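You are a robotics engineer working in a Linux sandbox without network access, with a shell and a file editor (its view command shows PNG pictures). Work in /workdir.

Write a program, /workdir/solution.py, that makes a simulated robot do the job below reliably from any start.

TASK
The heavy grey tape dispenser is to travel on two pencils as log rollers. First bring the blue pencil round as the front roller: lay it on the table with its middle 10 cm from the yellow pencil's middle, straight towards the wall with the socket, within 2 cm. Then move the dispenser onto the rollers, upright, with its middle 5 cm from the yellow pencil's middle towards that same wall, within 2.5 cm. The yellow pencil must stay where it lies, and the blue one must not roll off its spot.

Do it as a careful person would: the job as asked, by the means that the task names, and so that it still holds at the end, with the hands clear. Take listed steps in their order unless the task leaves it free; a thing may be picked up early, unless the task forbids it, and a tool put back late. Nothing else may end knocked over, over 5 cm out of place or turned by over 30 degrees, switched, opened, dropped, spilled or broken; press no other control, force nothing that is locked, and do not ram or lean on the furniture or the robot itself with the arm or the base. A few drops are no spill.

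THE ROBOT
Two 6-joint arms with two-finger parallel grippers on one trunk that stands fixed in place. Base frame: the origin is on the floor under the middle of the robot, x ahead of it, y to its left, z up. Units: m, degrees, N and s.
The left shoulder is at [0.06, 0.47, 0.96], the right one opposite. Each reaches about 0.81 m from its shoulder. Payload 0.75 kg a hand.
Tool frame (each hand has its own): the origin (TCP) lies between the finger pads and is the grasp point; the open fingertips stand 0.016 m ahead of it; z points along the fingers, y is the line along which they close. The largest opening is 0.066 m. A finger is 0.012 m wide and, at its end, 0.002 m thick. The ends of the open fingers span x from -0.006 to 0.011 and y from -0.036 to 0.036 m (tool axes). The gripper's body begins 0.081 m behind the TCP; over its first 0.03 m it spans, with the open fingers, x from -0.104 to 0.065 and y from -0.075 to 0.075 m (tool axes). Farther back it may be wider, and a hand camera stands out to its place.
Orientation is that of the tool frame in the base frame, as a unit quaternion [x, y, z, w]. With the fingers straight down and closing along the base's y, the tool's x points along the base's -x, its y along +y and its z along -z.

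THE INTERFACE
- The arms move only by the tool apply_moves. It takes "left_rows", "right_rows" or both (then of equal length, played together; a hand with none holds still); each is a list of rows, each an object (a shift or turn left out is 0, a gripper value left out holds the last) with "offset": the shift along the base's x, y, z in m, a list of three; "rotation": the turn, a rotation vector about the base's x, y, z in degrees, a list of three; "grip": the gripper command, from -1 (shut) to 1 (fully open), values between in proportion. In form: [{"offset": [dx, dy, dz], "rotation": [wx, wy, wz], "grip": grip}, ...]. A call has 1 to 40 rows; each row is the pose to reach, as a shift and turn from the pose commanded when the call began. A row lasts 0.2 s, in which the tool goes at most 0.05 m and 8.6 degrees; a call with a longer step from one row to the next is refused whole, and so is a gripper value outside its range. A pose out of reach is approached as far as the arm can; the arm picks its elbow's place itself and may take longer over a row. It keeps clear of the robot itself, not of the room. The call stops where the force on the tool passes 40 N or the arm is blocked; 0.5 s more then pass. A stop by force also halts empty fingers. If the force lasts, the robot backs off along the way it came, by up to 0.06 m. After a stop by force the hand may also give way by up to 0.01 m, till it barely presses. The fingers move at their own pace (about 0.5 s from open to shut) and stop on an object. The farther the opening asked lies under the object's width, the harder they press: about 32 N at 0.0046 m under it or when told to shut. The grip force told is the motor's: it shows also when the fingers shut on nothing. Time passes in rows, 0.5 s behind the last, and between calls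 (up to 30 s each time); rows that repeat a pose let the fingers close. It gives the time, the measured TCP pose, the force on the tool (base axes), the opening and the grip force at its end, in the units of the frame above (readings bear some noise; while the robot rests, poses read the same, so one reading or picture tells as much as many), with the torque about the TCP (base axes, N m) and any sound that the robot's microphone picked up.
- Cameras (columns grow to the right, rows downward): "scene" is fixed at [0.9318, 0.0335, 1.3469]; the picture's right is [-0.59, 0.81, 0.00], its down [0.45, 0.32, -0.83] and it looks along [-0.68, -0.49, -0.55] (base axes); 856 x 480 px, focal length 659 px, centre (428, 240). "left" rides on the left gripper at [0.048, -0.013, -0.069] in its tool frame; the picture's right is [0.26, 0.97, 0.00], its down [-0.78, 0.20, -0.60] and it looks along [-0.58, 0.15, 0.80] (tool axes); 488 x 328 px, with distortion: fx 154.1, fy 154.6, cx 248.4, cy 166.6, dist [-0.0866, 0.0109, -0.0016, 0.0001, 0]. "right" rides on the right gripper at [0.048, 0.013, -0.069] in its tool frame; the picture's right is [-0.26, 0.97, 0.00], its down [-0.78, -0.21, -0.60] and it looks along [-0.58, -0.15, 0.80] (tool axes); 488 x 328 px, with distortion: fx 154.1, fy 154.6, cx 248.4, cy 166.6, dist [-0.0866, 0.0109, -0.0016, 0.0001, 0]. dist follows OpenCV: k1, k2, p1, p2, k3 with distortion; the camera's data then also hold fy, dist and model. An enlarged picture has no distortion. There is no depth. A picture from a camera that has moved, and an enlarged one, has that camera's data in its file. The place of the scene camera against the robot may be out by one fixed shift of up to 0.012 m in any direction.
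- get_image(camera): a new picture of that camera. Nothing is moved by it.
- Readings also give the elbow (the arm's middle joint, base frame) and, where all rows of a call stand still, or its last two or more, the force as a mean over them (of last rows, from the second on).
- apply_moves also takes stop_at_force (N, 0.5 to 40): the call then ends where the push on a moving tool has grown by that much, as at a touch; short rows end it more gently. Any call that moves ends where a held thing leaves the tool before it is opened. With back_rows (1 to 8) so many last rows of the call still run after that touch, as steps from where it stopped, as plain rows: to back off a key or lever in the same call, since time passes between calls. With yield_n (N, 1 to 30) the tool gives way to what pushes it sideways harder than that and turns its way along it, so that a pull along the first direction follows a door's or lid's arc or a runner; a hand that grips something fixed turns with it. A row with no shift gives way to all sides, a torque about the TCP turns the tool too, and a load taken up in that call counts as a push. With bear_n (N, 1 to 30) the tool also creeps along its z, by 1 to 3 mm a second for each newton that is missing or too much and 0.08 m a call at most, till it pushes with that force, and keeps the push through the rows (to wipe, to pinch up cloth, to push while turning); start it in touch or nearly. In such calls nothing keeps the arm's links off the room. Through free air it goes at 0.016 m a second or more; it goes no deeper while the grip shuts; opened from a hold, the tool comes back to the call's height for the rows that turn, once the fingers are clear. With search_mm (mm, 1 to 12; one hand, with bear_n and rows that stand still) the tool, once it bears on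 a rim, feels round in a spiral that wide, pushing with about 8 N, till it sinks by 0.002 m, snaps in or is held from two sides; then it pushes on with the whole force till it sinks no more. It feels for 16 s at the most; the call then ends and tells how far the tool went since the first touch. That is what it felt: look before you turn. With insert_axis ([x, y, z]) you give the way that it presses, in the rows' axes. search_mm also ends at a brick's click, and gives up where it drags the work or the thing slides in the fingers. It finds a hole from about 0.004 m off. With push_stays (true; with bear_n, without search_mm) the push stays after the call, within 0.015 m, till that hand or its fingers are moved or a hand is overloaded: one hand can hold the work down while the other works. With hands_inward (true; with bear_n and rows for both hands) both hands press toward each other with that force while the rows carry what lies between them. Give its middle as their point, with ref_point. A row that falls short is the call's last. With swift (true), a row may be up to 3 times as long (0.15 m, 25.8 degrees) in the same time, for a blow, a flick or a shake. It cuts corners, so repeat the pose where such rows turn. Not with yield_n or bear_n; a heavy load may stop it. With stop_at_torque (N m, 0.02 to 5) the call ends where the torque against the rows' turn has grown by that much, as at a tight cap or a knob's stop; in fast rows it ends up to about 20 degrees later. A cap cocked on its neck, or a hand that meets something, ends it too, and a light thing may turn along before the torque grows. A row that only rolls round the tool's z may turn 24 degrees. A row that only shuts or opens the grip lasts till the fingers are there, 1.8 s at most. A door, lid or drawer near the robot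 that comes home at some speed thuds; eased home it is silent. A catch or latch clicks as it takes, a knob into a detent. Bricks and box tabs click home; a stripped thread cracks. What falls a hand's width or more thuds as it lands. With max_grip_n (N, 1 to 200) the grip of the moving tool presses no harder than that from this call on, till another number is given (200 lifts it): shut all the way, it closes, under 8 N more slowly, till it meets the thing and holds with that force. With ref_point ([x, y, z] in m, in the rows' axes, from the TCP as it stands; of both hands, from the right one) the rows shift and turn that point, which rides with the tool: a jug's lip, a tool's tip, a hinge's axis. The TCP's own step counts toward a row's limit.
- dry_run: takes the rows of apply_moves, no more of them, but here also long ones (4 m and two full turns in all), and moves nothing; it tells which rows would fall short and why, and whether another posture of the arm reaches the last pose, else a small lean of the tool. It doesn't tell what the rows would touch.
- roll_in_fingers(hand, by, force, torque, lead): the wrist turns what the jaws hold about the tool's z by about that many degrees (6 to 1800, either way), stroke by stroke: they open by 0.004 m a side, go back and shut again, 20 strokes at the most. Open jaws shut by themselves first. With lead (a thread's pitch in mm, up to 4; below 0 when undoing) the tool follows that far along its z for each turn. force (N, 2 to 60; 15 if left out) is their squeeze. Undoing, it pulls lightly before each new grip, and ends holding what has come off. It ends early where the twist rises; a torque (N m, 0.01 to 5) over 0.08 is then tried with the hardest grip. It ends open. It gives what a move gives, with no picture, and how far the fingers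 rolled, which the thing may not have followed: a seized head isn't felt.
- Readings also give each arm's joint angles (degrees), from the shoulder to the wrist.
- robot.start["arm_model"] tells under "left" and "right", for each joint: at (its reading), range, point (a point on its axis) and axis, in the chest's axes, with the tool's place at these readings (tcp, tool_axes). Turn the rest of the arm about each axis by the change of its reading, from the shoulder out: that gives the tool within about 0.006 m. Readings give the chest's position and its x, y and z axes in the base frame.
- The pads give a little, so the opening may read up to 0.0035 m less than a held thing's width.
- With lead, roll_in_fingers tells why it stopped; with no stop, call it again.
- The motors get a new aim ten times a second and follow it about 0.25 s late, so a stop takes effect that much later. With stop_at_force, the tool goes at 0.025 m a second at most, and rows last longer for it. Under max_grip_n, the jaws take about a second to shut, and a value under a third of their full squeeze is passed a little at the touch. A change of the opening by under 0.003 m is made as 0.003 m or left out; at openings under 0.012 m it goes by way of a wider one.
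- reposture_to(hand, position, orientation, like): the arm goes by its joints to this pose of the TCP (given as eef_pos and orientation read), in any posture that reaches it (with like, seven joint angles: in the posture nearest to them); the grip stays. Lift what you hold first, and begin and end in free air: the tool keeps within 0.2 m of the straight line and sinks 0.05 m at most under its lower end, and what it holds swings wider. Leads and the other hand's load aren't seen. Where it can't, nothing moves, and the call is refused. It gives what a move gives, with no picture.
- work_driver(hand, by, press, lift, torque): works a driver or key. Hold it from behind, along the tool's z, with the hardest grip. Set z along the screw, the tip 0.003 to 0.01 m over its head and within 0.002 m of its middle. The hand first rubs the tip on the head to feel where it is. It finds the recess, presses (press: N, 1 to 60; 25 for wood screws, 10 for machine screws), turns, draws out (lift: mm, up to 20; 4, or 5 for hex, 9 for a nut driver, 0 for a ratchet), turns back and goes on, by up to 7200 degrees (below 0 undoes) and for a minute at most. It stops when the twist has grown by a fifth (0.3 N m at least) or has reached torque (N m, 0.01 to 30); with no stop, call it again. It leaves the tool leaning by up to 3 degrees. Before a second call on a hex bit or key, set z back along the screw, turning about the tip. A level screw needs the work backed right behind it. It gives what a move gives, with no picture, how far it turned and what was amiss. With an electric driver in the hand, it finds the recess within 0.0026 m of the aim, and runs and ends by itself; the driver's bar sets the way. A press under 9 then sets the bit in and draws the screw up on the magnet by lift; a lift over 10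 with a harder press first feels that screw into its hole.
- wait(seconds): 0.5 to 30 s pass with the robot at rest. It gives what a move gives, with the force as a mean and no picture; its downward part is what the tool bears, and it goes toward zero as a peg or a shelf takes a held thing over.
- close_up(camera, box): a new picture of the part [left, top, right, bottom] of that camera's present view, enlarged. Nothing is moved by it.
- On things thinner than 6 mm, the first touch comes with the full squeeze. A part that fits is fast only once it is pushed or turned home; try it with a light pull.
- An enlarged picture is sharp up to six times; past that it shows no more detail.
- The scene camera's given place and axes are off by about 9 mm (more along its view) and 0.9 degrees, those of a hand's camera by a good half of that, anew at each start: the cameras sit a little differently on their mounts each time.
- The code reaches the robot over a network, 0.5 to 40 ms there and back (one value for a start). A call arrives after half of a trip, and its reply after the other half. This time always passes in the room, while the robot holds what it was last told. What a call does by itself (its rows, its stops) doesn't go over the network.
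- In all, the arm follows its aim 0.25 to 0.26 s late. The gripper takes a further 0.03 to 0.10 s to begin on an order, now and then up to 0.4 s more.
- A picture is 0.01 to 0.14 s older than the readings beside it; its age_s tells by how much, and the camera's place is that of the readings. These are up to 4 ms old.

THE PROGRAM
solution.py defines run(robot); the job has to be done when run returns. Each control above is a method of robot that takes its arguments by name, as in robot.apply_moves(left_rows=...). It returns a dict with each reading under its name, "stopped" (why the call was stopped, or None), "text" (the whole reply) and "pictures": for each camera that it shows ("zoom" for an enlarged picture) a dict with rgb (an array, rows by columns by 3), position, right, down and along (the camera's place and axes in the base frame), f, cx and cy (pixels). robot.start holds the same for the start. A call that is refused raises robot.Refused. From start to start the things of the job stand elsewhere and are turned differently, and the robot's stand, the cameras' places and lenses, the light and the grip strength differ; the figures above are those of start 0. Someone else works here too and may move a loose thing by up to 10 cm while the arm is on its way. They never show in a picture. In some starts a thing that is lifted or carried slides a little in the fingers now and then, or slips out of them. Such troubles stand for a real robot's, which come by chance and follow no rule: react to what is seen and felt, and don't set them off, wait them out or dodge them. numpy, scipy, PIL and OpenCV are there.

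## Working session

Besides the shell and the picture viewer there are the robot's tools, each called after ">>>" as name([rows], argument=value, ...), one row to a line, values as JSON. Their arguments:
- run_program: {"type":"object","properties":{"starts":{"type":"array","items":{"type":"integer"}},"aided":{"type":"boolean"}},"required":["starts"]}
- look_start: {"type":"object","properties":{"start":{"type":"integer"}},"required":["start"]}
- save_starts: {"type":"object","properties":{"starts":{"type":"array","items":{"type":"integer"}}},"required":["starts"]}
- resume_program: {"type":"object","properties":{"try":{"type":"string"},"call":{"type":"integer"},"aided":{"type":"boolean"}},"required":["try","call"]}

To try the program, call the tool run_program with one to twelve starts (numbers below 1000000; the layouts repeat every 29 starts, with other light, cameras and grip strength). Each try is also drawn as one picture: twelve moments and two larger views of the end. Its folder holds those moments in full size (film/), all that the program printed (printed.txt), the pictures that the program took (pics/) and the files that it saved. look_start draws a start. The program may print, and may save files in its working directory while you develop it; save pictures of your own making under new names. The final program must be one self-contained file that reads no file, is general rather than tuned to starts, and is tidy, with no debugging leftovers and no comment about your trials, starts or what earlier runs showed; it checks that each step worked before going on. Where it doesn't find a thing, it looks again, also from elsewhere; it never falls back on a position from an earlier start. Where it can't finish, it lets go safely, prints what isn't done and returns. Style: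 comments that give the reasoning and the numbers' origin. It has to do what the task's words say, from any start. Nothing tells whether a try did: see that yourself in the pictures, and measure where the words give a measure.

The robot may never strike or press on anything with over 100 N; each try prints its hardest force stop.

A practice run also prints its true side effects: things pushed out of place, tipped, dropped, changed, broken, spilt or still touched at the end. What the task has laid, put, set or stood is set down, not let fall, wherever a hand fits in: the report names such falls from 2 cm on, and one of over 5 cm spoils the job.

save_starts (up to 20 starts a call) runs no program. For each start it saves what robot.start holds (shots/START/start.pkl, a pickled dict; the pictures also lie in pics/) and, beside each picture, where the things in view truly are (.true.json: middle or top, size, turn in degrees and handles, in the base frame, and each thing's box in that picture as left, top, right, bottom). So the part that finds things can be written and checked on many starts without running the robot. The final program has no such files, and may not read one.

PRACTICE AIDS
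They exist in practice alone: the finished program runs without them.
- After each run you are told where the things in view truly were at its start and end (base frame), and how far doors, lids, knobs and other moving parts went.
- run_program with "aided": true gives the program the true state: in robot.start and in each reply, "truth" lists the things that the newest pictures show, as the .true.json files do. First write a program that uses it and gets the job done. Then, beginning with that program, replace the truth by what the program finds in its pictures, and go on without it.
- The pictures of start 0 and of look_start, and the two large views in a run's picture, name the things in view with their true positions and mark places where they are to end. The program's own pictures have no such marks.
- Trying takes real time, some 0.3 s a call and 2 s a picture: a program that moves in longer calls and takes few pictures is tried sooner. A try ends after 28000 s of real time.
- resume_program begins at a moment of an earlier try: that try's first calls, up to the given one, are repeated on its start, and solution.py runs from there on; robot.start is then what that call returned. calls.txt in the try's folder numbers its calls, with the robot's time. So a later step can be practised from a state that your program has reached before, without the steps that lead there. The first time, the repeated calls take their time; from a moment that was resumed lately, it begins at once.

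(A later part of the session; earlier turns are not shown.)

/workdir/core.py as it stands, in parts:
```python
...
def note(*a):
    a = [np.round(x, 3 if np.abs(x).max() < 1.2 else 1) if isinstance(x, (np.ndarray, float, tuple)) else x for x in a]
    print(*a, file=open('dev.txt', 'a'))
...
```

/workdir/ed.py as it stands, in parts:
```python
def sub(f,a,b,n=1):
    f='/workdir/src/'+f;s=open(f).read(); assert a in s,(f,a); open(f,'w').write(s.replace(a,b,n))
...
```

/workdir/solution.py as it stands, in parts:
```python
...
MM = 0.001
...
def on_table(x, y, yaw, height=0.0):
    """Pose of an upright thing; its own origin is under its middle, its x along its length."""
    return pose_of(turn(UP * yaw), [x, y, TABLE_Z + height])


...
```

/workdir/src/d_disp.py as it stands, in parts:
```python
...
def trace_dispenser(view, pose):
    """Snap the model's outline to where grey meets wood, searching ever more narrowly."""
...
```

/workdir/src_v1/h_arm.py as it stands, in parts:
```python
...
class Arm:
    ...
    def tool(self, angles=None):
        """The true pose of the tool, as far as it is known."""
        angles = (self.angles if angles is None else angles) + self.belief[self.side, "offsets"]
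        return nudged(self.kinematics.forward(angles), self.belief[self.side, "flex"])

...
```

```bash
cd /workdir && sed -n 520,1000p solution.py
```

```text
        light = view.colours(grid)[1]
        labels = cv2.connectedComponents(np.uint8(light < -0.75))[1]
        roots = labels[(labels > 0) & (x < 0) & (y > 10 * MM)]
        if not roots.size:
            continue
        finger = labels == np.bincount(roots).argmax()
        corner = np.unravel_index(np.where(finger, x - y, -1).argmax(), x.shape)
        dx, dy = x - x[corner], y - y[corner]
        # A true corner fills up to a quarter of a small circle about it, on the finger's side.
        near = np.hypot(dx, dy) < 5 * MM
        inside = near & (dx < MM) & (dy > -MM)
        if (near.sum() < 1500 or (light[near & ~inside] > -0.75).mean() < 0.97
                or not 0.12 < finger[near].mean() < 0.35):
            continue
        for axis in np.eye(3)[:2]:
            points.append([TIP_CORNER_X, side * opening / 2, TIP_AHEAD])
            normals.append(view.planes(grid[corner], axis))
    if len(points) < 4:
        return None
    return Sighting(np.eye(4), points, normals, [0.25 * MM] * 4)


# ---------------------------------------------------------------------------- kinematics

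JOINTS = [0, 1, 3, 4, 5, 6]  # the readings list seven joints, of which the third is fixed


class Kinematics:
    """Joint angles (radians) to tool pose and back, from the robot's own arm model."""

    def __init__(self, start, side):
        model = start["arm_model"][side]
        chest = pose_of(np.transpose(start["chest axes"]), start["chest position"])
        self.at = np.array(model["at"])[JOINTS] * DEG
        self.limits = np.array(model["range"])[JOINTS] * DEG
        self.points = carry(chest, model["point"])[JOINTS]
        self.axes = unit(np.array(model["axis"])[JOINTS]) @ chest[:3, :3].T
        axes = Rotation.from_matrix(np.transpose(model["tool_axes"])).as_matrix()
        self.tool = chest @ pose_of(axes, model["tcp"])

    def chain(self, angles):
        """The tool's pose, and a point and the axis of each joint."""
        moved, points, axes = np.eye(4), [], []
        for point, axis, angle in zip(self.points, self.axes, angles - self.at):
            points.append(carry(moved, point))
            axes.append(moved[:3, :3] @ axis)
            rotation = turn(axis * angle)
            moved = moved @ pose_of(rotation, point - rotation @ point)
        return moved @ self.tool, np.array(points), np.array(axes)

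    def forward(self, angles):
        return self.chain(angles)[0]

    def jacobian(self, angles):
        tool, points, axes = self.chain(angles)
        return np.c_[np.cross(axes, tool[:3, 3] - points), axes].T

    def solve(self, pose, angles):
        """Joint angles near the given ones that put the tool at a pose, or None."""
        for _ in range(60):
            gap = between(self.forward(angles), pose)
            if np.abs(gap).max() < 1e-5:
                return angles
            jacobian = self.jacobian(angles)
            step = np.linalg.solve(jacobian.T @ jacobian + 1e-5 * np.eye(6), jacobian.T @ gap)
            angles = angles + step / max(1, np.abs(step).max() / 0.3)
        return None


# ---------------------------------------------------------------------------- belief

class Belief:
    """A Kalman filter over the things' places and the errors of the cameras and arms.

    The hands are out by degrees and the scene camera by centimetres, while the open fingers
    clear the dispenser by 4 mm a side. Seeing the same things from several places sorts that out.
    """

    # Spreads from the robot's data. The joints' offsets are fixed; the flex drifts with posture.
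    SCENE = np.repeat([12 * MM, 0.8 * DEG], 3)
    MOUNT = np.repeat([4 * MM, 0.5 * DEG], 3)
    OFFSETS = np.array([0.6, 0.6, 0.8, 2, 2, 2]) * DEG
    FLEX = np.repeat([2.5 * MM, 0.6 * DEG], 3)
    # A place is x, y, yaw, height and two tilts. At first all things lie flat on the table;
    # one that has fallen may lie on a pencil, 7 mm up on one side.
    FLAT = np.array([0.3, 0.3, 1, 0.3 * MM, 0.2 * DEG, 0.2 * DEG])
    ASKEW = np.array([0.3, 0.3, 1, 4 * MM, 3 * DEG, 2 * DEG])

    def __init__(self):
        spreads = {"scene": self.SCENE, **dict.fromkeys((*THINGS, "home"), self.FLAT)}
        for side in SIDES:
            spreads.update({(side, "mount"): self.MOUNT, (side, "offsets"): self.OFFSETS,
                            (side, "flex"): self.FLEX})
        ends = np.cumsum([len(spread) for spread in spreads.values()])
        self.part = {key: slice(end - len(spreads[key]), end) for key, end in zip(spreads, ends)}
        self.mean = np.zeros(ends[-1])
        self.cov = np.diag(np.concatenate(list(spreads.values())) ** 2)
        self.known = set()

    def __getitem__(self, key):
        return self.mean[self.part[key]]

    def place(self, name):
        return on_table(*self[name][:4]) @ pose_of(turn([*self[name][4:], 0]), 0)

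    def loosen(self, key, spread, kept=1.0):
        """Keep a share of what is known of one part, and add fresh doubt."""
        part = self.part[key]
        self.mean[part] *= kept
        self.cov[part] *= kept
        self.cov[:, part] *= kept
        self.cov[part, part] += np.diag(np.square(spread))

    def put(self, name, pose, spread):
        self.loosen(name, spread, kept=0)
        self[name][:4] = *pose[:2, 3], yaw_of(pose), np.clip(pose[2, 3] - TABLE_Z, 0, ROLLER_HEIGHT)

    def mark_home(self):
        """Remember where the yellow pencil lies, with all that its place depends on."""
        yellow, home = self.part["yellow"], self.part["home"]
        self.mean[home] = self.mean[yellow]
        self.cov[home] = self.cov[yellow]
        self.cov[:, home] = self.cov[:, yellow]
        self.loosen("home", np.full(6, 0.1 * MM))

    def arm_moved(self, side, way):
        kept = np.exp(-way / 0.4)  # half the arm's length makes a quite different posture
        self.loosen((side, "flex"), self.FLEX * np.sqrt(1 - kept ** 2), kept)

    def update(self, misfit):
        """Take in a measurement, given as misfits under this belief, unless it contradicts it."""
        prior, root = self.mean, np.linalg.cholesky(self.cov)

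        def costs(step):
            self.mean = prior + root @ step
            return np.r_[step, softened(misfit())]

        fit = least_squares(costs, np.zeros(len(prior)), ftol=1e-3, xtol=1e-3)
        # Chance gives each misfit a share of up to 1; a further 16 is four sigmas.
        agrees = 2 * fit.cost < 16 + 0.5 * (len(fit.fun) - len(prior))
        self.mean = prior + root @ fit.x if agrees else prior
        if agrees:
            self.cov = root @ np.linalg.inv(fit.jac.T @ fit.jac) @ root.T
        return agrees

    def take(self, name, sighting, camera_pose, beyond_doubt):
        """Take in a sighting. A thing that is seen beyond doubt, but elsewhere, has been moved."""
        def misfit():
            return sighting.misfit(inverse(camera_pose()) @ self.place(name))

        if name in self.known and self.update(misfit):
            return True
        if not beyond_doubt:
            return False
        before = self.mean.copy(), self.cov.copy()
        self.put(name, on_table(*sighting.pose[:2, 3], yaw_of(sighting.pose)),
                 self.ASKEW if name in self.known else self.FLAT)
        if self.update(misfit):
            self.known.add(name)
            return True
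        self.mean, self.cov = before
        return False


# ---------------------------------------------------------------------------- arms

FULL_OPENING = 66 * MM


class Arm:
    """Moves one hand to where it truly should be, against the friction of its soft joints."""

    # How far each joint trails its command while it turns. The commands lead by that much.
    FRICTION = np.array([0.16, 0.9, 0.32, 0.4, 0.16, 0.12]) * DEG
    STIFFNESS = np.array([140, 140, 230, 40, 40, 40])  # N m a radian
    # From shoulder to wrist. The straighter the arm, the more of the joints' friction reads as
    # force on the tool; these limits keep that under the 40 N stop.
    STRAIGHT, STRETCH, WORKING_STRETCH = 0.606, 0.590, 0.578
    # With the dispenser farther out than this, the shoulder holds it up but can't raise it.
    HEAVING_RADIUS = 0.52

    def __init__(self, robot, side, belief):
        self.robot, self.side, self.belief = robot, side, belief
        self.kinematics = Kinematics(robot.start, side)
        self.shoulder = self.kinematics.points[1]
        self.wrist = carry(inverse(self.kinematics.tool), self.kinematics.points[4])
        self.roll_axis = self.kinematics.axes[5] @ self.kinematics.tool[:3, :3]
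        self.lead = np.zeros(6)
        self.strain = np.zeros(6)  # how much farther the command lies where the hand presses
        self.read(robot.start)

    def read(self, reply):
        side = self.side
        self.told = pose_of(Rotation.from_quat(reply[f"{side}_orientation"]).as_matrix(),
                            reply[f"{side}_eef_pos"])
        rounded = np.array(reply[f"{side}_joint angles"])[JOINTS] * DEG
        exact = self.kinematics.solve(self.told, rounded)
        self.angles = rounded if exact is None else exact
        self.opening, self.force = reply[f"{side}_gripper_width"], reply[f"{side}_ft_force"]

    def tool(self, angles=None):
        """The true pose of the tool, as far as it is known."""
        angles = (self.angles if angles is None else angles) + self.belief[self.side, "offsets"]
        return nudged(self.kinematics.forward(angles), self.belief[self.side, "flex"])

    def angles_for(self, tool, near):
        """The readings at which the tool is truly at a pose, or as near as the arm stretches."""
        tool = nudged(tool, -self.belief[self.side, "flex"])
        beyond = max(self.stretch(tool) - self.STRETCH, 0)
        tool = shifted(tool, beyond * unit(self.shoulder - carry(tool, self.wrist)))
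        offsets = self.belief[self.side, "offsets"]
        angles = self.kinematics.solve(tool, near + offsets)
        if angles is None:
            return None
        if np.cos(angles[3]) < 0:  # the same pose with the wrist the right way up
            angles = angles * [1, 1, 1, 1, -1, 1] + [0, 0, 0, np.pi, 0, np.pi]
        return wrapped(angles - offsets)

    def stretch(self, tool):
        return np.linalg.norm(carry(tool, self.wrist) - self.shoulder)

    def outward(self, pose):
        return unit((pose[:3, 3] - self.shoulder) * [1, 1, 0])

    def reaches(self, tool, stretch=STRETCH):
        """Whether a pose keeps the elbow bent, and leaves the joints room for their lead."""
        angles = self.angles_for(tool, self.angles) if self.stretch(tool) <= stretch else None
        low, high = self.kinematics.limits.T
        return angles is not None and np.minimum(angles - low, high - angles).min() > 2.5 * DEG

    def laden(self, tool, before, most_tilt, spare=0.0):
        """A pose, tilted about its TCP as little as lets the laden arm get there; or None.

        Each degree brings the wrist 3 mm nearer where the arm is too short, or leaves it 3 mm
        farther out where the shoulder can't rise from the pose before.
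        """
        def upper_arm_slope(wrists):  # the upper arm and the forearm are equally long
            lengths = np.linalg.norm(wrists, axis=-1)
            bend = np.arccos(np.minimum(lengths / self.STRAIGHT, 1))
            return np.arcsin(wrists[..., 2] / lengths) + bend

        tilts = sorted(np.linspace(-most_tilt, most_tilt, 201), key=abs)
        turns = np.outer(tilts, np.cross(self.outward(tool), UP))
        wrists = Rotation.from_rotvec(turns).apply(tool[:3, :3] @ self.wrist)
        wrists += tool[:3, 3] - self.shoulder
        fit = np.linalg.norm(wrists, axis=1) < self.WORKING_STRETCH
        # The weight of hand and load acts about midway between the wrist and the TCP.
        radius = (carry(before, self.wrist / 2) - self.shoulder) @ self.outward(before)
        if radius + spare > self.HEAVING_RADIUS:
            steepest = upper_arm_slope(carry(before, self.wrist) - self.shoulder)
            fit &= upper_arm_slope(wrists) <= steepest
        return nudged(tool, np.r_[0, 0, 0, turns[fit.argmax()]]) if fit.any() else None

    def go(self, target, pace=25 * MM, opening=None, pressing=False):
        """Move to a pose by at most pace a row; gives what is left of the way (base axes)."""
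        angles, lead, commands = self.angles + self.strain, self.lead, []
        start = self.tool(angles)

        def angles_at(pose):
            found = self.angles_for(pose, angles)
            if found is None:
                raise Setback(f"a pose is out of the {self.side} arm's reach")
            return found

        # The last joint's roll is taken apart, as the shorter way round may lie past its stop.
        roll = (angles_at(target) - angles)[5] * self.roll_axis
        gap = between(start, target @ pose_of(turn(-roll), 0))
        # The limits of a row are 50 mm and 8.6 degrees; a change of lead takes up the rest.
        turning = np.linalg.norm(gap[3:] + start[:3, :3] @ roll)
        count = int(max(np.linalg.norm(gap[:3]) / pace, turning / (5 * DEG))) + 1
        for share in np.arange(1, count + 1) / count:
            # The wrist goes straight, so all poses between two that are in reach are in reach.
            rotation = turn(share * gap[3:]) @ start[:3, :3] @ turn(share * roll)
            wrist = (1 - share) * carry(start, self.wrist) + share * carry(target, self.wrist)
            then = angles_at(pose_of(rotation, wrist - rotation @ self.wrist))
            # The lead builds up over a short way, so that a tiny correction doesn't flip it.
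            lead = np.clip(lead + 3 * (then - angles), -self.FRICTION, self.FRICTION)
            angles = then
            commands.append(angles + lead)
        self.send(commands + commands[-1:], lead, opening)
        if pressing:
            self.strain = angles - self.angles
        left = target[:3, 3] - self.tool()[:3, 3]
        return left

    def grip(self, opening):
        """Move the fingers, and stand still till they are there (up to 1 s with their delay)."""
        strain = self.strain
        self.send([self.angles + self.lead + strain] * 4, self.lead, opening)
        self.strain = strain

    def relax(self, load=0.0):
        """Stop pressing: command the hand's own place, raised by what a load (N) will sag."""
        sag = load * self.kinematics.jacobian(self.angles)[2] / self.STIFFNESS
        lead = self.lead / 2  # too little to move a joint on, yet it keeps it from springing back
        self.send([self.angles + lead, self.angles + lead + sag], lead, None)

    def send(self, commands, lead, opening):
        before = self.tool()
        standing = self.angles + self.lead + self.strain  # the command that the rows count from
        poses = [self.kinematics.forward(angles) for angles in (standing, *commands)]
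        self.lead, self.strain = lead, np.zeros(6)
        stopped = None
        while len(poses) > 1 and not stopped:
            rows = [{"offset": step[:3].tolist(), "rotation": (step[3:] / DEG).tolist()}
                    for step in (between(poses[0], pose) for pose in poses[1:41])]
            if opening is not None:
                rows[0]["grip"] = float(np.clip(2 * opening / FULL_OPENING - 1, -1, 1))
            reply = self.robot.apply_moves(**{f"{self.side}_rows": rows})
            self.read(reply)
            poses, stopped = poses[40:], reply["stopped"]
        way = between(before, self.tool())
        self.belief.arm_moved(self.side, np.linalg.norm(way * np.repeat([1, 0.2], 3)))
        if stopped:
            self.lead = np.zeros(6)
            raise Setback(f"the {self.side} arm stopped: {stopped}")

    def touch_down(self, landing, clear):
        """Feel down to a pose, from clear above it, till the hand stalls against something."""
        behind = []
        # The arm is a spring of about 1.6 N a mm, so a step adds 5 N at most. The commands only
        # ever go down, since a joint that turns back makes the hand hop.
        for height in np.arange(clear, -36 * MM, -3 * MM):
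            behind.append(-self.go(shifted(landing, UP * height), 6 * MM, pressing=True)[2])
            # A joint that sticks stalls the hand too, but for less way, and reads as 6 N at most.
            enough = (4 if self.force[2] > 7.5 else 13) * MM
            if behind[-1] - min(behind) > enough and behind[-1] - behind[-2] > 2 * MM:
                return
        raise Setback("nothing was felt where the table should be")


# ---------------------------------------------------------------------------- looking

SIZES = {"dispenser": DISPENSER_SIZE,
         **dict.fromkeys(PENCILS, 2 * np.array([PENCIL_HALF, PENCIL_RADIUS, PENCIL_RADIUS]))}
BOX_CORNERS = np.array([(x, y, z) for x in (-0.5, 0.5) for y in (-0.5, 0.5) for z in (0, 1)])


class Eyes:
    """Takes pictures and feeds what they show to the belief. It moves nothing."""

    def __init__(self, robot, belief, arms):
        self.robot, self.belief, self.arms = robot, belief, arms
        self.mounts = {side: inverse(arm.told) @ told_pose(robot.start["pictures"][side])
                       for side, arm in arms.items()}
        self.first = {camera: View(picture, self.camera_pose(camera, picture)())
                      for camera, picture in robot.start["pictures"].items()}
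        self.fingertips_seen = dict.fromkeys(SIDES, 0)

    def mount(self, side):
        return self.mounts[side] @ small_pose(self.belief[side, "mount"])

    def camera_pose(self, camera, picture):
        """A function that gives the camera's true pose for this picture, under the belief."""
        told = told_pose(picture)
        if camera == "scene":
            return lambda: nudged(told, self.belief["scene"])
        # The arm creeps a little after a move; the picture's own data tell where it had got to.
        arm = self.arms[camera]
        angles = arm.kinematics.solve(told @ inverse(self.mounts[camera]), arm.angles)
        return lambda: arm.tool(angles) @ self.mount(camera)

    def close_up(self, camera, points):
        """An enlarged picture of the box around some points; None if they are out of view."""
        view = self.first[camera]
        if camera != "scene":
            view.pose = self.arms[camera].tool() @ self.mount(camera)
        size = np.array(view.logs.shape[1::-1])
        middle, pixels = view.pixels(points.mean(0)), view.pixels(points)
        if (middle < 0).any() or (middle > size).any():
            return None
        box = np.r_[np.maximum(pixels.min(0), 0), np.minimum(pixels.max(0) + 1, size)].astype(int)
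        try:
            return self.robot.close_up(camera=camera, box=box.tolist())["pictures"]["zoom"]
        except self.robot.Refused:
            return None

    def spot(self, name, camera, pose, margin):
        """Look for a thing within a margin around a pose; tells whether it was seen."""
        for again in (False, True):
            corners = BOX_CORNERS * (SIZES[name] + [2 * margin, 2 * margin, 0])
            picture = self.close_up(camera, carry(pose, corners))
            if picture is None:
                return False
            camera_pose = self.camera_pose(camera, picture)
            view = View(picture, camera_pose())
            if name == "dispenser":
                sighting = (find_dispenser(view, pose[:3, 3], margin + 0.05, pose[2, 3] - TABLE_Z)
                            or trace_dispenser(view, pose))
            else:
                sighting = find_pencil(view, name, pose[:3, 3], margin + 0.12)
            taken = sighting is not None and self.belief.take(
                name, sighting, camera_pose, sighting.whole or again and name in self.belief.known)
            if taken or sighting is None:
                return taken
            pose, margin = sighting.pose, 0.04  # a part of it shows somewhere new: look there
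        return False

    def see(self, name, camera):
        """Look at a thing where it was, then as far round as somebody may have moved it."""
        place = self.belief.place(name)
        return self.spot(name, camera, place, 0.03) or self.spot(name, camera, place, 0.12)

    def see_fingertips(self, side):
        """Learn how the camera sits on the hand. Two pictures with wood behind the tips will do."""
        if self.fingertips_seen[side] >= 2:
            return
        picture = self.robot.get_image(camera=side)["pictures"][side]
        sighting = find_fingertips(View(picture, self.mount(side)), self.arms[side].opening)
        if sighting and self.belief.update(lambda: sighting.misfit(inverse(self.mount(side)))):
            self.fingertips_seen[side] += 1

    def view_of_held(self, side, hold):
        """The hand's view, posed in the frame of the thing that it holds."""
        picture = self.robot.get_image(camera=side)["pictures"][side]
        return View(picture, hold @ self.mount(side))


# ---------------------------------------------------------------------------- the job

AHEAD = {"yellow": 0.0, "blue": 0.10, "dispenser": 0.05}  # towards the wall, from the task
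# The dispenser rides just 10 mm over the rollers. From there a slip leaves it upright between
# the fingers, whereas a real fall on a pencil's end shoots that pencil away.
CARRY_HEIGHT = {"blue": 30 * MM, "dispenser": ROLLER_HEIGHT + 10 * MM}
WEIGHT = 6.0  # of the dispenser (N), which is most of a hand's payload
LEG = 7 * MM  # between two checks of the hold; a slipped dispenser drags the pencils no farther
CLEAR = 85 * MM  # drawn back so far from a hold, the fingertips are above the roll of tape
TIP_ENDS = np.array([2.5 * MM, 0, TIP_AHEAD])  # the middle of the fingertips' ends, in tool axes


def hold_on(name, lean, flip):
    """The tool's pose in the frame of a thing held by its middle. It leans about the jaws' line."""
    rotation = turn(UP * flip) @ turn([0, -lean, 0]) @ FINGERS_DOWN
    if name == "dispenser":
        # The flanks are 39 mm high there. A leaning hand holds a little higher and nearer to
        # the cutter, which then passes 1 cm under the hand's camera.
        return pose_of(rotation, (UP * 24 + np.array([-15, 0, 10]) * np.sin(lean)) * MM)
    # The fingertips' ends, which are 11 mm wide, stand on the table by a corner.
    return pose_of(rotation, UP * 5.5 * MM * abs(np.sin(lean)) - rotation @ TIP_ENDS)


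def hold_on_post(lean, side):
    """A pinch across the post that bears the cutter, at its corner on one side (+1 or -1).

    The fingertips reach 10 mm down the post, and stay 7 mm beside the strip of tape.
    """
    rotation = turn(UP * -side * np.pi / 2) @ turn([0, -lean, 0]) @ FINGERS_DOWN
    return pose_of(rotation, [POST_X, side * 17 * MM, 47 * MM] - rotation @ TIP_ENDS)


def aloft(place, name="dispenser"):
    return on_table(*place[:2, 3], yaw_of(place), CARRY_HEIGHT[name])


def alike(a, b, distance):
    """Whether two places lie within a distance of each other, and are turned about the same."""
    return distance_on_table(a, b) < distance and abs(wrapped(yaw_of(a) - yaw_of(b))) < 15 * DEG


def route(start, end, leg):
    """Poses along the straight way, both ends included, at most a leg and 25 degrees apart."""
    way = between(start, end)
    legs = int(max(np.linalg.norm(way[:3]) / leg, np.linalg.norm(way[3:]) / (25 * DEG))) + 1
    return [nudged(start, share * way) for share in np.linspace(0, 1, legs + 1)]


def conceded(goal, arm, hold):
    """The dispenser's goal, slid along the rollers and turned a little if the arm is too short.

    A millimetre of sliding, a degree of turning and a degree of tilt (see Arm.laden) together
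    bring a leaning hand's wrist 5.5 mm nearer; so each of them stays small.
    """
    share = np.clip((arm.stretch(aloft(goal) @ hold) - arm.WORKING_STRETCH) / (5.5 * MM), 0, 8)
    ahead, aside = np.sign(arm.outward(goal) @ goal[:3, :2])
    return goal @ pose_of(turn(UP * ahead * aside * share * DEG), [0, -aside * share * MM, 0])


def gap_to(dispenser, points):
    """The least distance from the dispenser's footprint to some points."""
    outside = np.abs(carry(inverse(dispenser), points))[..., :2] - DISPENSER_SIZE[:2] / 2
    return np.linalg.norm(np.maximum(outside, 0), axis=-1).min()
```

```bash
cd /workdir && sed -n 1000,1460p solution.py
```

```text
    return np.linalg.norm(np.maximum(outside, 0), axis=-1).min()


def pencil_line(pose):
    return carry(pose, np.outer(np.linspace(-1, 1, 44), [PENCIL_HALF, 0, 0]))


class Job:
    """Decides from what is seen which step is open, and does it with the arm that can."""

    def __init__(self, robot):
        self.robot, self.belief = robot, Belief()
        self.arms = {side: Arm(robot, side, self.belief) for side in SIDES}
        self.eyes = Eyes(robot, self.belief, self.arms)
        self.parked = set()
        self.arm = None  # the one that is over the table
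        self.held = None  # the name of what it holds, and the hold
        self.unchecked = set()  # things that may have moved since they were last seen
        self.home_is_fixed = False  # till then the goals follow the yellow pencil
        self.dispenser_side = 1.0  # off which end of the yellow pencil it stood at first
        self.lost_sight = False  # of a thing, during the last approach to it

    # ------------------------------------------------------------------------ finding things

    def use(self, arm):
        """Give the table to one arm, or to none: the others wait high before their shoulders."""
        for other in self.arms.values():
            if other is not arm and other not in self.parked:
                self.arm = other
                other.go(pose_of(FINGERS_DOWN, other.shoulder + [0.24, 0, 0.09]))
                self.parked.add(other)
        self.parked.discard(arm)
        self.arm = arm

    def vantage(self, arm, place, distance=0.2):
        """A pose that looks down on a place, lengthwise, leaning outward if it must; or None."""
        outward = arm.outward(place)
        upright = turn(UP * (yaw_of(place) + np.pi * (place[:3, 0] @ outward < 0))) @ FINGERS_DOWN
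        for lean in np.arange(0, 41, 4) * DEG:
            rotation = turn(np.cross(outward, UP) * lean) @ upright
            pose = backed(pose_of(rotation, place[:3, 3]), distance)
            if arm.reaches(pose):
                return pose
        return None

    def arms_by_nearness(self, place):
        middle = place[:3, 3]
        return sorted(self.arms.values(), key=lambda arm: np.linalg.norm(middle - arm.shoulder))

    def search(self, name, likely):
        """Look ever farther from a thing's likely places: by the scene camera, then the hands'."""
        steps = [(x, y, 0) for x in (0, -0.15, 0.15) for y in (0, -0.15, 0.15, -0.3, 0.3)]
        steps.sort(key=np.linalg.norm)  # each look covers 12 cm round its spot, so they overlap
        spots = [shifted(place, step) for step in steps for place in likely]
        spots = [spot for spot in spots if in_work_space(spot[:3, 3])]
        if any(self.eyes.spot(name, "scene", spot, 0.12) for spot in spots):
            return
        for spot in spots:
            for arm in self.arms_by_nearness(spot):
                pose = self.vantage(arm, spot, 0.27)
                if pose is not None:
                    self.use(arm)
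                    arm.go(pose)
                    if any(self.eyes.spot(name, eye, spot, 0.12) for eye in (arm.side, "scene")):
                        return
        raise Setback(f"the {LABELS[name]} is nowhere to be seen")

    def find_all(self):
        """The first pictures give hints; each thing is then seen whole in a picture of its own."""
        hands = np.mean([self.robot.start[f"{side}_eef_pos"] for side in SIDES], axis=0)
        self.use(None)
        picture = self.robot.get_image(camera="scene")["pictures"]["scene"]
        views = [View(picture, self.eyes.camera_pose("scene", picture)()), self.eyes.first["scene"]]
        everywhere = np.array([0.5, 0, TABLE_Z]), 1.1  # middle and radius of the arms' range
        hints = {}
        for name in THINGS:
            for view in views:
                hint = (find_dispenser(view, *everywhere) if name == "dispenser"
                        else find_pencil(view, name, *everywhere))
                if hint:
                    hints[name] = on_table(*hint.pose[:2, 3], yaw_of(hint.pose))
                    if self.eyes.spot(name, "scene", hints[name], 0.04):
                        break
        for name in sorted(THINGS, key=lambda name: name not in hints):
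            if name in self.belief.known:
                continue
            likely = [hints[name]] if name in hints else []
            found = [self.belief.place(other) for other in THINGS if other in self.belief.known]
            if not found:  # in glare, a mere streak of yellow may be all that shows from afar
                for middle, _ in streaks(views[0], "yellow", *everywhere, shortest=0.1):
                    likely.append(on_table(*middle[:2], 0))
                likely.append(on_table(*hands[:2], 0))
            elif not likely or distance_on_table(likely[0], found[0]) > 0.3:
                likely = found[:1]  # the things lie together, so a hint far from the rest is wrong
            self.search(name, likely)

    def inspect(self, name, arm=None):
        """Measure a thing from above, and tick off the others that show where they were."""
        before = {other: self.belief.place(other) for other in THINGS}
        if arm is None:  # beyond 0.7 m, the arm that is already there would look too flatly
            near = self.arm and np.linalg.norm((before[name][:3, 3] - self.arm.shoulder)[:2]) < 0.7
            arm = self.arm if near else self.arms_by_nearness(before[name])[0]
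        pose, seen = self.vantage(arm, before[name]), []
        if pose is not None:
            self.use(arm)
            arm.go(pose, opening=FULL_OPENING)
            self.eyes.see_fingertips(arm.side)
            seen = [other for other in THINGS if self.eyes.see(other, arm.side)]
        for other in seen:
            self.unchecked.discard(other)
            if not alike(before[other], self.belief.place(other), 12 * MM):
                self.unchecked.add(other)  # to be confirmed from straight above its new place
        if name not in seen:
            self.search(name, [before[name]])
            self.unchecked.discard(name)

    def review(self):
        """Look at the pencils with the hands clear; only a fixed camera tells a shift of both."""
        self.use(None)
        for name in PENCILS:
            self.eyes.spot(name, "scene", self.belief.place(name), 0.03)
        self.unchecked.update(name for name in THINGS if not self.in_place(name))

    # ------------------------------------------------------------------------ planning

    def goal(self, name):
        """Where a thing belongs, turned the nearer way round.

        The yellow pencil is a roller for the way to the wall, so that way runs square to it,
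        away from the robot. Its home is where it lay before the dispenser could disturb it.
        """
        if not self.home_is_fixed:
            self.belief.mark_home()
        home = self.belief.place("home")
        wall = wrapped(yaw_of(home) + np.pi / 2, np.pi)
        now = yaw_of(self.belief.place(name))
        swing = wrapped((wall if name == "dispenser" else yaw_of(home)) - now, np.pi)
        middle = home[:3, 3] + AHEAD[name] * turn(UP * wall)[:, 0]
        return on_table(*middle[:2], now + swing, ROLLER_HEIGHT if name == "dispenser" else 0)

    def pencil_lines(self):
        return [pencil_line(self.belief.place(name)) for name in PENCILS]

    def siding(self):
        """A place for the dispenser 15 mm off the yellow pencil's end, on the side it came from."""
        aside = self.dispenser_side * (PENCIL_HALF + 15 * MM + DISPENSER_SIZE[1] / 2)
        middle = carry(self.belief.place("home"), [aside, 0, 0])
        return on_table(*middle[:2], yaw_of(self.goal("dispenser")))

    def holds(self, name, goal, leans):
        """Each arm and hold, the most upright first, with which a thing can be taken."""
        place = self.belief.place(name)
        for lean in leans:
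            for arm in self.arms_by_nearness(place):
                # The hand's camera looks outward, and the fingers lean that way.
                outward = sum(pose[:3, 0] @ arm.outward(pose) for pose in (place, goal))
                hold = hold_on(name, lean * DEG, np.pi * (outward < 0))
                if self.can_work(arm, place @ hold):
                    yield arm, hold

    @staticmethod
    def can_work(arm, tool):
        return arm.reaches(tool, arm.WORKING_STRETCH + MM) and arm.reaches(backed(tool, CLEAR))

    def can_carry(self, arm, hold, goal, most_tilt):
        """Whether an arm gets the dispenser from where it stands to a goal through the air."""
        place = self.belief.place("dispenser")
        tool = place @ hold
        for pose in route(aloft(place), aloft(conceded(goal, arm, hold)), LEG):
            tool = arm.laden(pose @ hold, tool, most_tilt, spare=15 * MM)
            if tool is None:
                return False
        return self.can_work(arm, shifted(tool, goal[:3, 3] - aloft(goal)[:3, 3]))

    # ------------------------------------------------------------------------ handling

    def approach(self, name, hold, distances, opening):
        """Come down on a thing in stages, looking at it at each; gives the pose to hold it at."""
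        arm, planned = self.arm, self.belief.place(name)
        for distance in distances:
            arm.go(backed(self.belief.place(name) @ hold, distance), 15 * MM, opening)
            self.eyes.see_fingertips(arm.side)
            seen = self.eyes.see(name, arm.side) or self.eyes.see(name, "scene")
            if not seen and not self.lost_sight:
                # If it is still there when seen from higher up, it was only hard to see from here.
                self.lost_sight = True
                raise Setback(f"the {LABELS[name]} is no longer under the hand")
            if not alike(planned, self.belief.place(name), 15 * MM):
                raise Setback(f"the {LABELS[name]} has been moved")
        self.lost_sight = False
        return self.belief.place(name) @ hold

    def pick_pencil(self, name, hold):
        tool = self.approach(name, hold, (0.09, 0.04), opening=30 * MM)
        self.arm.touch_down(tool, clear=12 * MM)
        self.arm.relax()
        self.shut_on(name, hold)

    def pick_dispenser(self, hold):
        arm = self.arm
        tool = self.approach("dispenser", hold, (0.12, CLEAR, 0.06), FULL_OPENING)
        # The fingertips pass the flanks' upper edges 32 mm before the hold; centre them above that.
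        for distance in np.array([50, 46, 43, 40]) * MM:
            left = arm.go(backed(tool, distance), pace=5 * MM)
            if abs(left @ tool[:3, 1]) < 1.2 * MM:
                break
        for distance in np.array([30, 20, 10, 0]) * MM:
            left = arm.go(backed(tool, distance), pace=5 * MM)
            if left @ tool[:3, 2] > 8 * MM:
                raise Setback("a finger came down on the dispenser")
        self.shut_on("dispenser", hold)

    def shut_on(self, name, hold):
        self.held = name, hold
        self.arm.grip(0)
        self.check_hold()

    def holding(self):
        name, hold = self.held
        if abs(hold[0, 1]) > 0.5:  # across the post, which widens from 14 to 30 mm on its way down
            return 10 * MM < self.arm.opening < 33 * MM
        # The opening reads up to 3.5 mm under a held thing's width.
        return -5 * MM < self.arm.opening - SIZES[name][1] < 3 * MM

    def check_hold(self):
        if not self.holding():
            raise Setback(f"the {LABELS[self.held[0]]} is not in the fingers")

    def take(self, name, arm, hold):
        """Get hold of a thing; False if things aren't where the plan took them to be."""
        self.inspect(name, arm)
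        if self.arm is not arm or self.unchecked:
            return False
        if name == "dispenser":
            self.home_is_fixed = True
            self.unchecked.update(THINGS)
            self.pick_dispenser(hold)
        else:
            self.unchecked.add(name)
            self.pick_pencil(name, hold)
        return True

    def carry_pencil(self, goal):
        name, hold = self.held
        for pose in route(aloft(self.belief.place(name), name), aloft(goal, name), 40 * MM):
            self.arm.go(pose @ hold, pace=10 * MM)
            self.check_hold()
        self.set_down(goal @ hold)

    def carry_dispenser(self, goal):
        """Carry it low and in short legs, making up for any slide before it goes on."""
        arm, (name, hold) = self.arm, self.held
        place = self.belief.place(name)
        hold = shifted(hold, between(hold, inverse(place) @ arm.tool())[:3] * UP)  # as it came out
        self.held = name, hold
        first = self.eyes.view_of_held(arm.side, hold)
        arm.relax(WEIGHT)
        # Straight up first, since it may stand askew on a pencil.
        lifted = pose_of(place[:3, :3], aloft(place)[:3, 3])
        legs = [lifted, *route(aloft(place), aloft(goal), LEG)]
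        made_up = 0.0
        while legs:
            leg = legs.pop(0)
            tool = self.bearable(leg @ self.held[1])
            arm.go(tool, pace=6 * MM)
            self.check_hold()
            sunk = dispenser_sunk(first, self.eyes.view_of_held(arm.side, hold))
            if sunk > made_up + 3 * MM:
                # The flatter the camera looks along the tape, the more of a slide it may miss.
                rise = sunk * (1 + 0.6 * abs(hold[0, 2]))
                made_up, self.held = sunk, (name, shifted(hold, UP * rise))
                legs.insert(0, leg)
                # Too shallow a hold wouldn't catch a slip. It is renewed where the table is bare.
                if sunk > 7 * MM and gap_to(leg, self.pencil_lines()) > 4 * MM:
                    raise Setback("the dispenser has slid in the fingers")
        self.set_down(pose_of(tool[:3, :3], (goal @ self.held[1])[:3, 3]))

    def bearable(self, tool):
        """A pose that the laden arm gets to: this one, or a tilted one as clear of the rollers."""
        def clearance_missed(pose):  # each degree of tilt lowers an edge of the dispenser by 1 mm
            change = between(tool, pose)
            return abs(change[2] / MM - np.linalg.norm(change[3:]) / DEG)

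        poses = [self.arm.laden(shifted(tool, UP * rise), self.arm.tool(), most_tilt=10 * DEG)
                 for rise in np.arange(-6, 7, 2) * MM]
        poses = [pose for pose in poses if pose is not None]
        if not poses:
            raise Setback("the dispenser is too heavy so far out")
        return min(poses, key=clearance_missed)

    def drag_dispenser(self, goal):
        """Slide it over the table, which takes the half of its weight that the shoulder can't."""
        arm, (name, hold) = self.arm, self.held
        arm.relax(WEIGHT / 2)
        for pose in route(self.belief.place(name), goal, 2 * LEG)[1:]:
            arm.go(pose @ hold, pace=4 * MM, pressing=True)
            self.check_hold()
        self.set_down(goal @ hold)

    def set_down(self, landing):
        """Lower what is held till the table or the rollers bear it, and let go."""
        name, hold = self.held
        height = self.arm.tool()[2, 3] - landing[2, 3]
        self.arm.touch_down(landing, clear=min(height - 6 * MM, 14 * MM))
        self.let_go((landing @ inverse(hold))[2, 3])

    def let_go(self, level):
        arm, (name, hold) = self.arm, self.held
        arm.relax()
        place = arm.tool() @ inverse(hold)
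        place[2, 3] = level
        self.belief.put(name, place, [8 * MM, 8 * MM, 4 * DEG, *Belief.ASKEW[3:]])
        arm.grip(SIZES[name][1] + 16 * MM)
        self.held = None
        if name == "dispenser":
            for roller in PENCILS:
                self.belief.loosen(roller, [5 * MM, 5 * MM, 2 * DEG, 0, 0, 0])

    def clear_hand(self):
        """Put down what the hand may still hold, and draw it back, slowly at first."""
        if self.held and self.holding():
            tool = self.arm.tool()
            self.set_down(shifted(tool, UP * (TABLE_Z - (tool @ inverse(self.held[1]))[2, 3])))
        elif self.held:
            self.let_go(TABLE_Z)
        if self.arm:
            tool = self.arm.tool()
            # Back along the fingers, but never sideways against what stands between them.
            sideways = unit(tool[:3, 1] * [1, 1, 0])
            back = sideways * (tool[:3, 2] @ sideways) - tool[:3, 2]
            for distance, pace in np.array([(15, 6), (40, 9), (80, 14), (140, 22)]) * MM:
                if self.arm.tool()[2, 3] < TABLE_Z + 0.14:
                    self.arm.go(shifted(tool, back * distance), pace)

    def in_place(self, name):
        place, goal = self.belief.place(name), self.goal(name)
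        # Inside the task's 20 and 25 mm, as a place is seen to within some 3 mm. The blue pencil
        # is laid closer still, which leaves room for a nudge from the dispenser.
        allowed = {"yellow": 20, "blue": 17 if self.home_is_fixed else 9, "dispenser": 17}[name]
        if name == "dispenser":  # its flat underside has to reach over both rollers
            rollers = [self.belief.place(roller)[:3, 3] for roller in PENCILS]
            if np.abs(carry(inverse(place), rollers)[:, 0]).max() > SIZES[name][0] / 2 - 2 * BEVEL:
                return False
        return alike(place, goal, allowed * MM)

    def lay(self, name):
        """Take a pencil to its goal; a dispenser that is in its way goes aside first."""
        goal = self.goal(name)
        way = [pencil_line(pose) for pose in route(self.belief.place(name), goal, LEG)]
        if gap_to(self.belief.place("dispenser"), way) < 4 * MM:
            self.shift_dispenser(self.siding)
            return
        for arm, hold in self.holds(name, goal, range(0, 41, 4)):
            if self.can_work(arm, goal @ hold):
                if self.take(name, arm, hold):
                    self.carry_pencil(self.goal(name))
                return
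        raise Setback(f"the {LABELS[name]} is out of reach")

    def shift_dispenser(self, goal_of):
        """Take it towards the place that goal_of gives, which follows what is seen meanwhile."""
        goal = goal_of()
        # Level if that can be done. Past 28 degrees of lean the camera comes close to the cutter.
        for leans, most_tilt in ((range(0, 29, 4), 0), (range(28, 37, 4), 8 * DEG)):
            for arm, hold in self.holds("dispenser", goal, leans):
                if self.can_carry(arm, hold, goal, most_tilt):
                    if self.take("dispenser", arm, hold):
                        self.carry_dispenser(conceded(goal_of(), arm, hold))
                    return
        # It stands too far out to be lifted inward, so it is first drawn nearer.
        way = route(self.belief.place("dispenser"), self.siding(), LEG)
        if len(way) > 2 and all(gap_to(pose, self.pencil_lines()) > 2 * MM for pose in way[1:]):
            for arm, hold in self.holds("dispenser", goal, range(28, 45, 4)):
                if self.can_work(arm, way[-1] @ hold):
                    if self.take("dispenser", arm, hold):
                        self.drag_dispenser(self.siding())
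                    return
        self.tow_dispenser()

    def tow_dispenser(self):
        """Pull it nearer by its post where it stands broadside: a hand on its flanks can't lean so."""
        def towed():  # by 8 cm; friction makes a bar trail about a point a third from its far end
            place = self.belief.place("dispenser")
            post, trailing = carry(place, [(POST_X, 0, 0), (DISPENSER_SIZE[0] / 6, 0, 0)])
            post += 0.08 * unit(between(place, self.siding())[:3])
            along = unit(trailing - post)
            return on_table(*(post - POST_X * along)[:2], np.arctan2(along[1], along[0]))

        place = self.belief.place("dispenser")
        arm = self.arms_by_nearness(place)[0]
        if gap_to(towed(), self.pencil_lines()) > 10 * MM:
            for lean in np.arange(24, 53, 4) * DEG:
                hold = hold_on_post(lean, side=-np.sign(arm.outward(place) @ place[:3, 1]))
                if self.can_work(arm, place @ hold) and arm.reaches(towed() @ hold):
                    if self.take("dispenser", arm, hold):
                        self.drag_dispenser(towed())
                    return
        raise Setback("the dispenser is out of reach")

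    def step(self):
        """Do the first thing that is still to be done; tells whether there was none."""
        self.clear_hand()
        if len(self.belief.known) < len(THINGS):
            self.find_all()
            self.unchecked.add("blue")
            beside = inverse(self.belief.place("yellow")) @ self.belief.place("dispenser")
            self.dispenser_side = np.sign(beside[0, 3])
        for name in 2 * ("dispenser", "blue", "yellow"):
            if name in self.unchecked:
                self.inspect(name)
        if gap_to(self.goal("dispenser"), self.belief.place("yellow")[:3, 3]) > 20 * MM:
            return True  # it is no roller any more, and it isn't to be handled
        if not self.in_place("blue"):
            self.lay("blue")
        elif not self.in_place("dispenser"):
            self.shift_dispenser(lambda: self.goal("dispenser"))
        elif self.arm:
            self.review()
        else:
            return True
        return False

    def stand_clear(self):
        self.clear_hand()
        self.use(None)
        return True

    def shortfalls(self):
        """What isn't done, in words."""
        missing = [name for name in THINGS if name not in self.belief.known]
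        if missing:
            return [f"the {LABELS[name]} wasn't found" for name in missing]
        return [f"the {LABELS[name]} isn't seen to be in its place"
                for name in THINGS if name in self.unchecked or not self.in_place(name)]


def persist(robot, action, rounds):
    """Repeat an action till it tells that it is through, or meets one trouble over and over."""
    troubles = []
    for _ in range(rounds):
        try:
            if action():
                return True
            troubles = []
        except (Setback, robot.Refused, ValueError) as trouble:  # the last is a fit that failed
            print("Setback:", trouble)
            troubles.append(str(trouble))
            if troubles.count(troubles[-1]) >= 10:
                break
    return False


def run(robot):
    job = Job(robot)
    # Four rounds do the job; each slip or moved thing costs up to three more.
    persist(robot, job.step, rounds=40)
    shortfalls = job.shortfalls()
    if not persist(robot, job.stand_clear, rounds=4):
        shortfalls.append("the hands may not be clear of the table")
    print("Not done: " + "; ".join(shortfalls) if shortfalls else "Done.")
```

```bash
cd /workdir && grep -n -B2 -A3 "sighting = trace_dispenser(view, on_table" src/d_disp.py; grep -n -B1 -A4 "left = target\[:3, 3\] - self.tool" src/h_arm.py; grep -n "#DEV" src/[a-y]_*.py | head -50; cat src/z_dev.py
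```

```text
107-    if not guesses or max(guesses)[0] < 0.4:
108-        return None
109:    sighting = trace_dispenser(view, on_table(*max(guesses)[1:], height))
110-    if sighting: sighting.score = max(guesses)[0]  #DEV
111-    return sighting
112-
118-            self.strain = angles - self.angles
119:        left = target[:3, 3] - self.tool()[:3, 3]
120-        note("go", self.side, target[:3, 3], "left", left / MM)  #DEV
121-        return left
122-
123-    def grip(self, opening):
src/d_disp.py:110:    if sighting: sighting.score = max(guesses)[0]  #DEV
src/e_tips.py:30:        TIPLOG.append((side, x[corner] / MM, side * (opening / 2 + y[corner]) / MM))  #DEV
src/e_tips.py:36:TIPLOG = []  #DEV
src/g_belief.py:72:        self.last = (2 * fit.cost, fit.x @ fit.x, len(fit.fun) - len(prior))  #DEV
src/g_belief.py:88:        note("reset", name, getattr(self, "last", None))  #DEV
src/h_arm.py:120:        note("go", self.side, target[:3, 3], "left", left / MM)  #DEV
src/h_arm.py:165:                note("touch", (self.tool()[2, 3] - landing[2, 3]) / MM)  #DEV
src/i_eyes.py:63:            note_sight(self, name, camera, view, pose, margin, sighting, taken)  #DEV
src/i_eyes.py:80:        SIGHTS.append(dict(n=watch.n, name="tips", pic=picture, cam=self.mount(side), opening=self.arms[side].opening, got=sighting is not None))  #DEV
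src/i_eyes.py:83:        note("tips", side, sighting is not None, self.fingertips_seen[side], self.belief[side, "mount"] / np.repeat([MM, DEG], 3), self.belief.last)  #DEV
src/i_eyes.py:88:        SIGHTS.append(dict(n=watch.n, name="tape", pic=picture, cam=hold @ self.mount(side)))  #DEV
src/j_job.py:221:                    note("try", name, arm.side, lean)  #DEV
src/j_job.py:294:        note("plan", name, arm.side, np.arccos(-hold[2, 2]) / DEG)  #DEV
src/j_job.py:329:            note("tilt", np.linalg.norm(between(tool, leg @ hold)[3:]) / DEG)  #DEV
src/j_job.py:333:            note("slid", np.array([sunk / MM, 0]))  #DEV
src/j_job.py:401:    def off(self, name): return distance_on_table(self.belief.place(name), self.goal(name))  #DEV
src/j_job.py:462:                    note("swing", arm.stretch(place @ hold), arm.stretch(towed() @ hold))  #DEV
src/j_job.py:479:        note("STATE", np.array([self.off(n) for n in THINGS]) / MM)  #DEV
src/j_job.py:516:            note("SETBACK", trouble)  #DEV
src/j_job.py:524:    robot = watch(robot)  #DEV
src/j_job.py:526:    watch.job = job  #DEV
src/j_job.py:533:    finish(job)  #DEV
import pickle, sys
np.set_printoptions(precision=3, suppress=True, linewidth=220)
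SIGHTS = []
def note(*a):
    a = [np.round(x, 3 if np.abs(x).max() < 1.2 else 1) if isinstance(x, (np.ndarray, float, tuple)) else x for x in a]
    print(*a, file=open('dev.txt', 'a'))
class watch:
    truth = []; n = 0; t = 0
    def __init__(s, robot): s.r = robot; s.start = robot.start; s.Refused = robot.Refused
    def __getattr__(s, k):
        def f(**kw):
            L = getattr(s.r, k)(**kw); watch.n += 1
            if L.get('truth'): watch.truth = L['truth']
            if k == 'apply_moves':
                d = 'left' if 'left_rows' in kw else 'right'; watch.t = L['time_s']
                note(f"  #{watch.n} t{L['time_s']}", d, len(kw[d + '_rows']), np.array(L[d + '_eef_pos']) * 1e3, 'F', L[d + '_ft_force'], 'T', L[d + '_torque'], 'w', L[d + '_gripper_width'], L[d + '_finger_force'], L['stopped'] or '', 'OUT OF REACH' if 'reach' in L['text'] else '', [l for l in L['text'].split('\n') if 'sound' in l or 'heard' in l] or '')
                watch.hold = L[d + '_finger_force'] > 10 and L[d + '_gripper_width'] > .03
            if k == 'get_image' and getattr(watch, 'hold', 0) and L.get('truth'):
                note('     TRUE', [(t['centre'], t['yaw'], t.get('tilt'), t.get('foot_top_z')) for t in L['truth'] if t['name'] == 'tape dispenser'])
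            return L
        return f
def note_sight(eyes, name, camera, view, pose, margin, g, taken):
    b = eyes.belief; p = b.place(name); err = ''
    T = [t for t in watch.truth if t['name'] == ('tape dispenser' if name == 'dispenser' else 'pencil')]
    if T and taken:
        t = min(T, key=lambda t: np.linalg.norm(p[:2, 3] - t['centre'][:2]))
        err = np.r_[(p[:2, 3] - t['centre'][:2]) / MM, wrapped(yaw_of(p) - t['yaw'] * DEG, np.pi) / DEG].round(1).tolist()
    note(f'see #{watch.n}', name, camera, margin, 'NONE' if g is None else ('whole' if g.whole else 'part') + ('' if taken else ' REJECTED'), b[name] / [MM, MM, DEG, MM, DEG, DEG] if taken else '', getattr(b, 'last', '') if g else '', 'err', err)
    SIGHTS.append(dict(n=watch.n, name=name, camera=camera, pic=view.picture, cam=view.pose, pose=pose, margin=margin, got=None if g is None else g.whole, taken=taken, truth=T, place=p))
def finish(job):
    pickle.dump(SIGHTS, open('sights.pkl', 'wb'))
    print('calls', watch.n, 't', watch.t, 'off', [round(float(job.off(n)) / MM, 1) for n in THINGS])
```

```bash
cd /workdir && python3 - <<'E'
from ed import sub
sub('d_disp.py','''    sighting = trace_dispenser(view, on_table(*max(guesses)[1:], height))
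    if sighting: sighting.score = max(guesses)[0]  #DEV
    return sighting
''','''    return trace_dispenser(view, on_table(*max(guesses)[1:], height))
''')
sub('h_arm.py','''        left = target[:3, 3] - self.tool()[:3, 3]
        note("go", self.side, target[:3, 3], "left", left / MM)  #DEV
        return left
''','''        note("go", self.side, target[:3, 3], "left", (target[:3, 3] - self.tool()[:3, 3]) / MM)  #DEV
        return target[:3, 3] - self.tool()[:3, 3]
''')
sub('j_job.py','''"""Pull it nearer by its post where it stands broadside: a hand on its flanks can't lean so."""''','''"""Pull it nearer by its post: a hand on its flanks can't lean where it stands broadside."""''')
E
./build.sh final; awk 'length>100 {print FILENAME": "FNR": "length}' solution.py; python3 -m pyflakes solution.py 2>&1 | head; timeout 500 python3 mock.py 3 2>&1 | tail -5; head -20 mock.py
```

```text
1457 solution.py
python3.13: No module named pyflakes
Done.
MOCK end ['3'] [0.0, 2.5, 0.7]
"""crude local stand-in for the robot: python3 mock.py START [event ...]
events: move:NAME:dx:dy[:dist]  slip:NAME:way[:pencil_push]  """
import sys,os,pickle,json,runpy,numpy as np,cv2,exlib
import core as C
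from core import *
class Refused(Exception):pass
class Mock:
    Refused=Refused
    def __init__(s,start,events=()):
        s.start=pickle.load(open(f'/workdir/shots/{start}/start.pkl','rb'));rng=np.random.default_rng(start)
        class r: pass
        r.start={'truth':json.load(open(f'/workdir/shots/{start}/pics/000_scene.true.json'))['things']}
        T=exlib.things(r);T['dispenser']=T.pop('disp')
        s.T={k:on_table(*t['centre'][:2],t['yaw']*DEG) for k,t in T.items()};s.T0=dict(s.T)
        s.K={k:Kinematics(s.start,k) for k in SIDES};s.q={k:s.K[k].at.copy() for k in SIDES};s.c=dict(s.q)
        s.off={k:rng.normal(size=6)*np.array([.4,.4,.5,1.5,1.5,1.5])*DEG for k in SIDES}
        s.mount={k:inverse(s.K[k].forward(s.q[k]))@told_pose(s.start['pictures'][k]) for k in SIDES}
        s.w=dict.fromkeys(SIDES,.066);s.held={};s.t=0;s.ev=[e.split(':') for e in events];s.way=0;s.base=dict(s.start['pictures'])
        s.start['pictures']={c:s.get_image(c)['pictures'][c] for c in s.base}
    def tool(s,k): return s.K[k].forward(s.q[k]+s.off[k])
```

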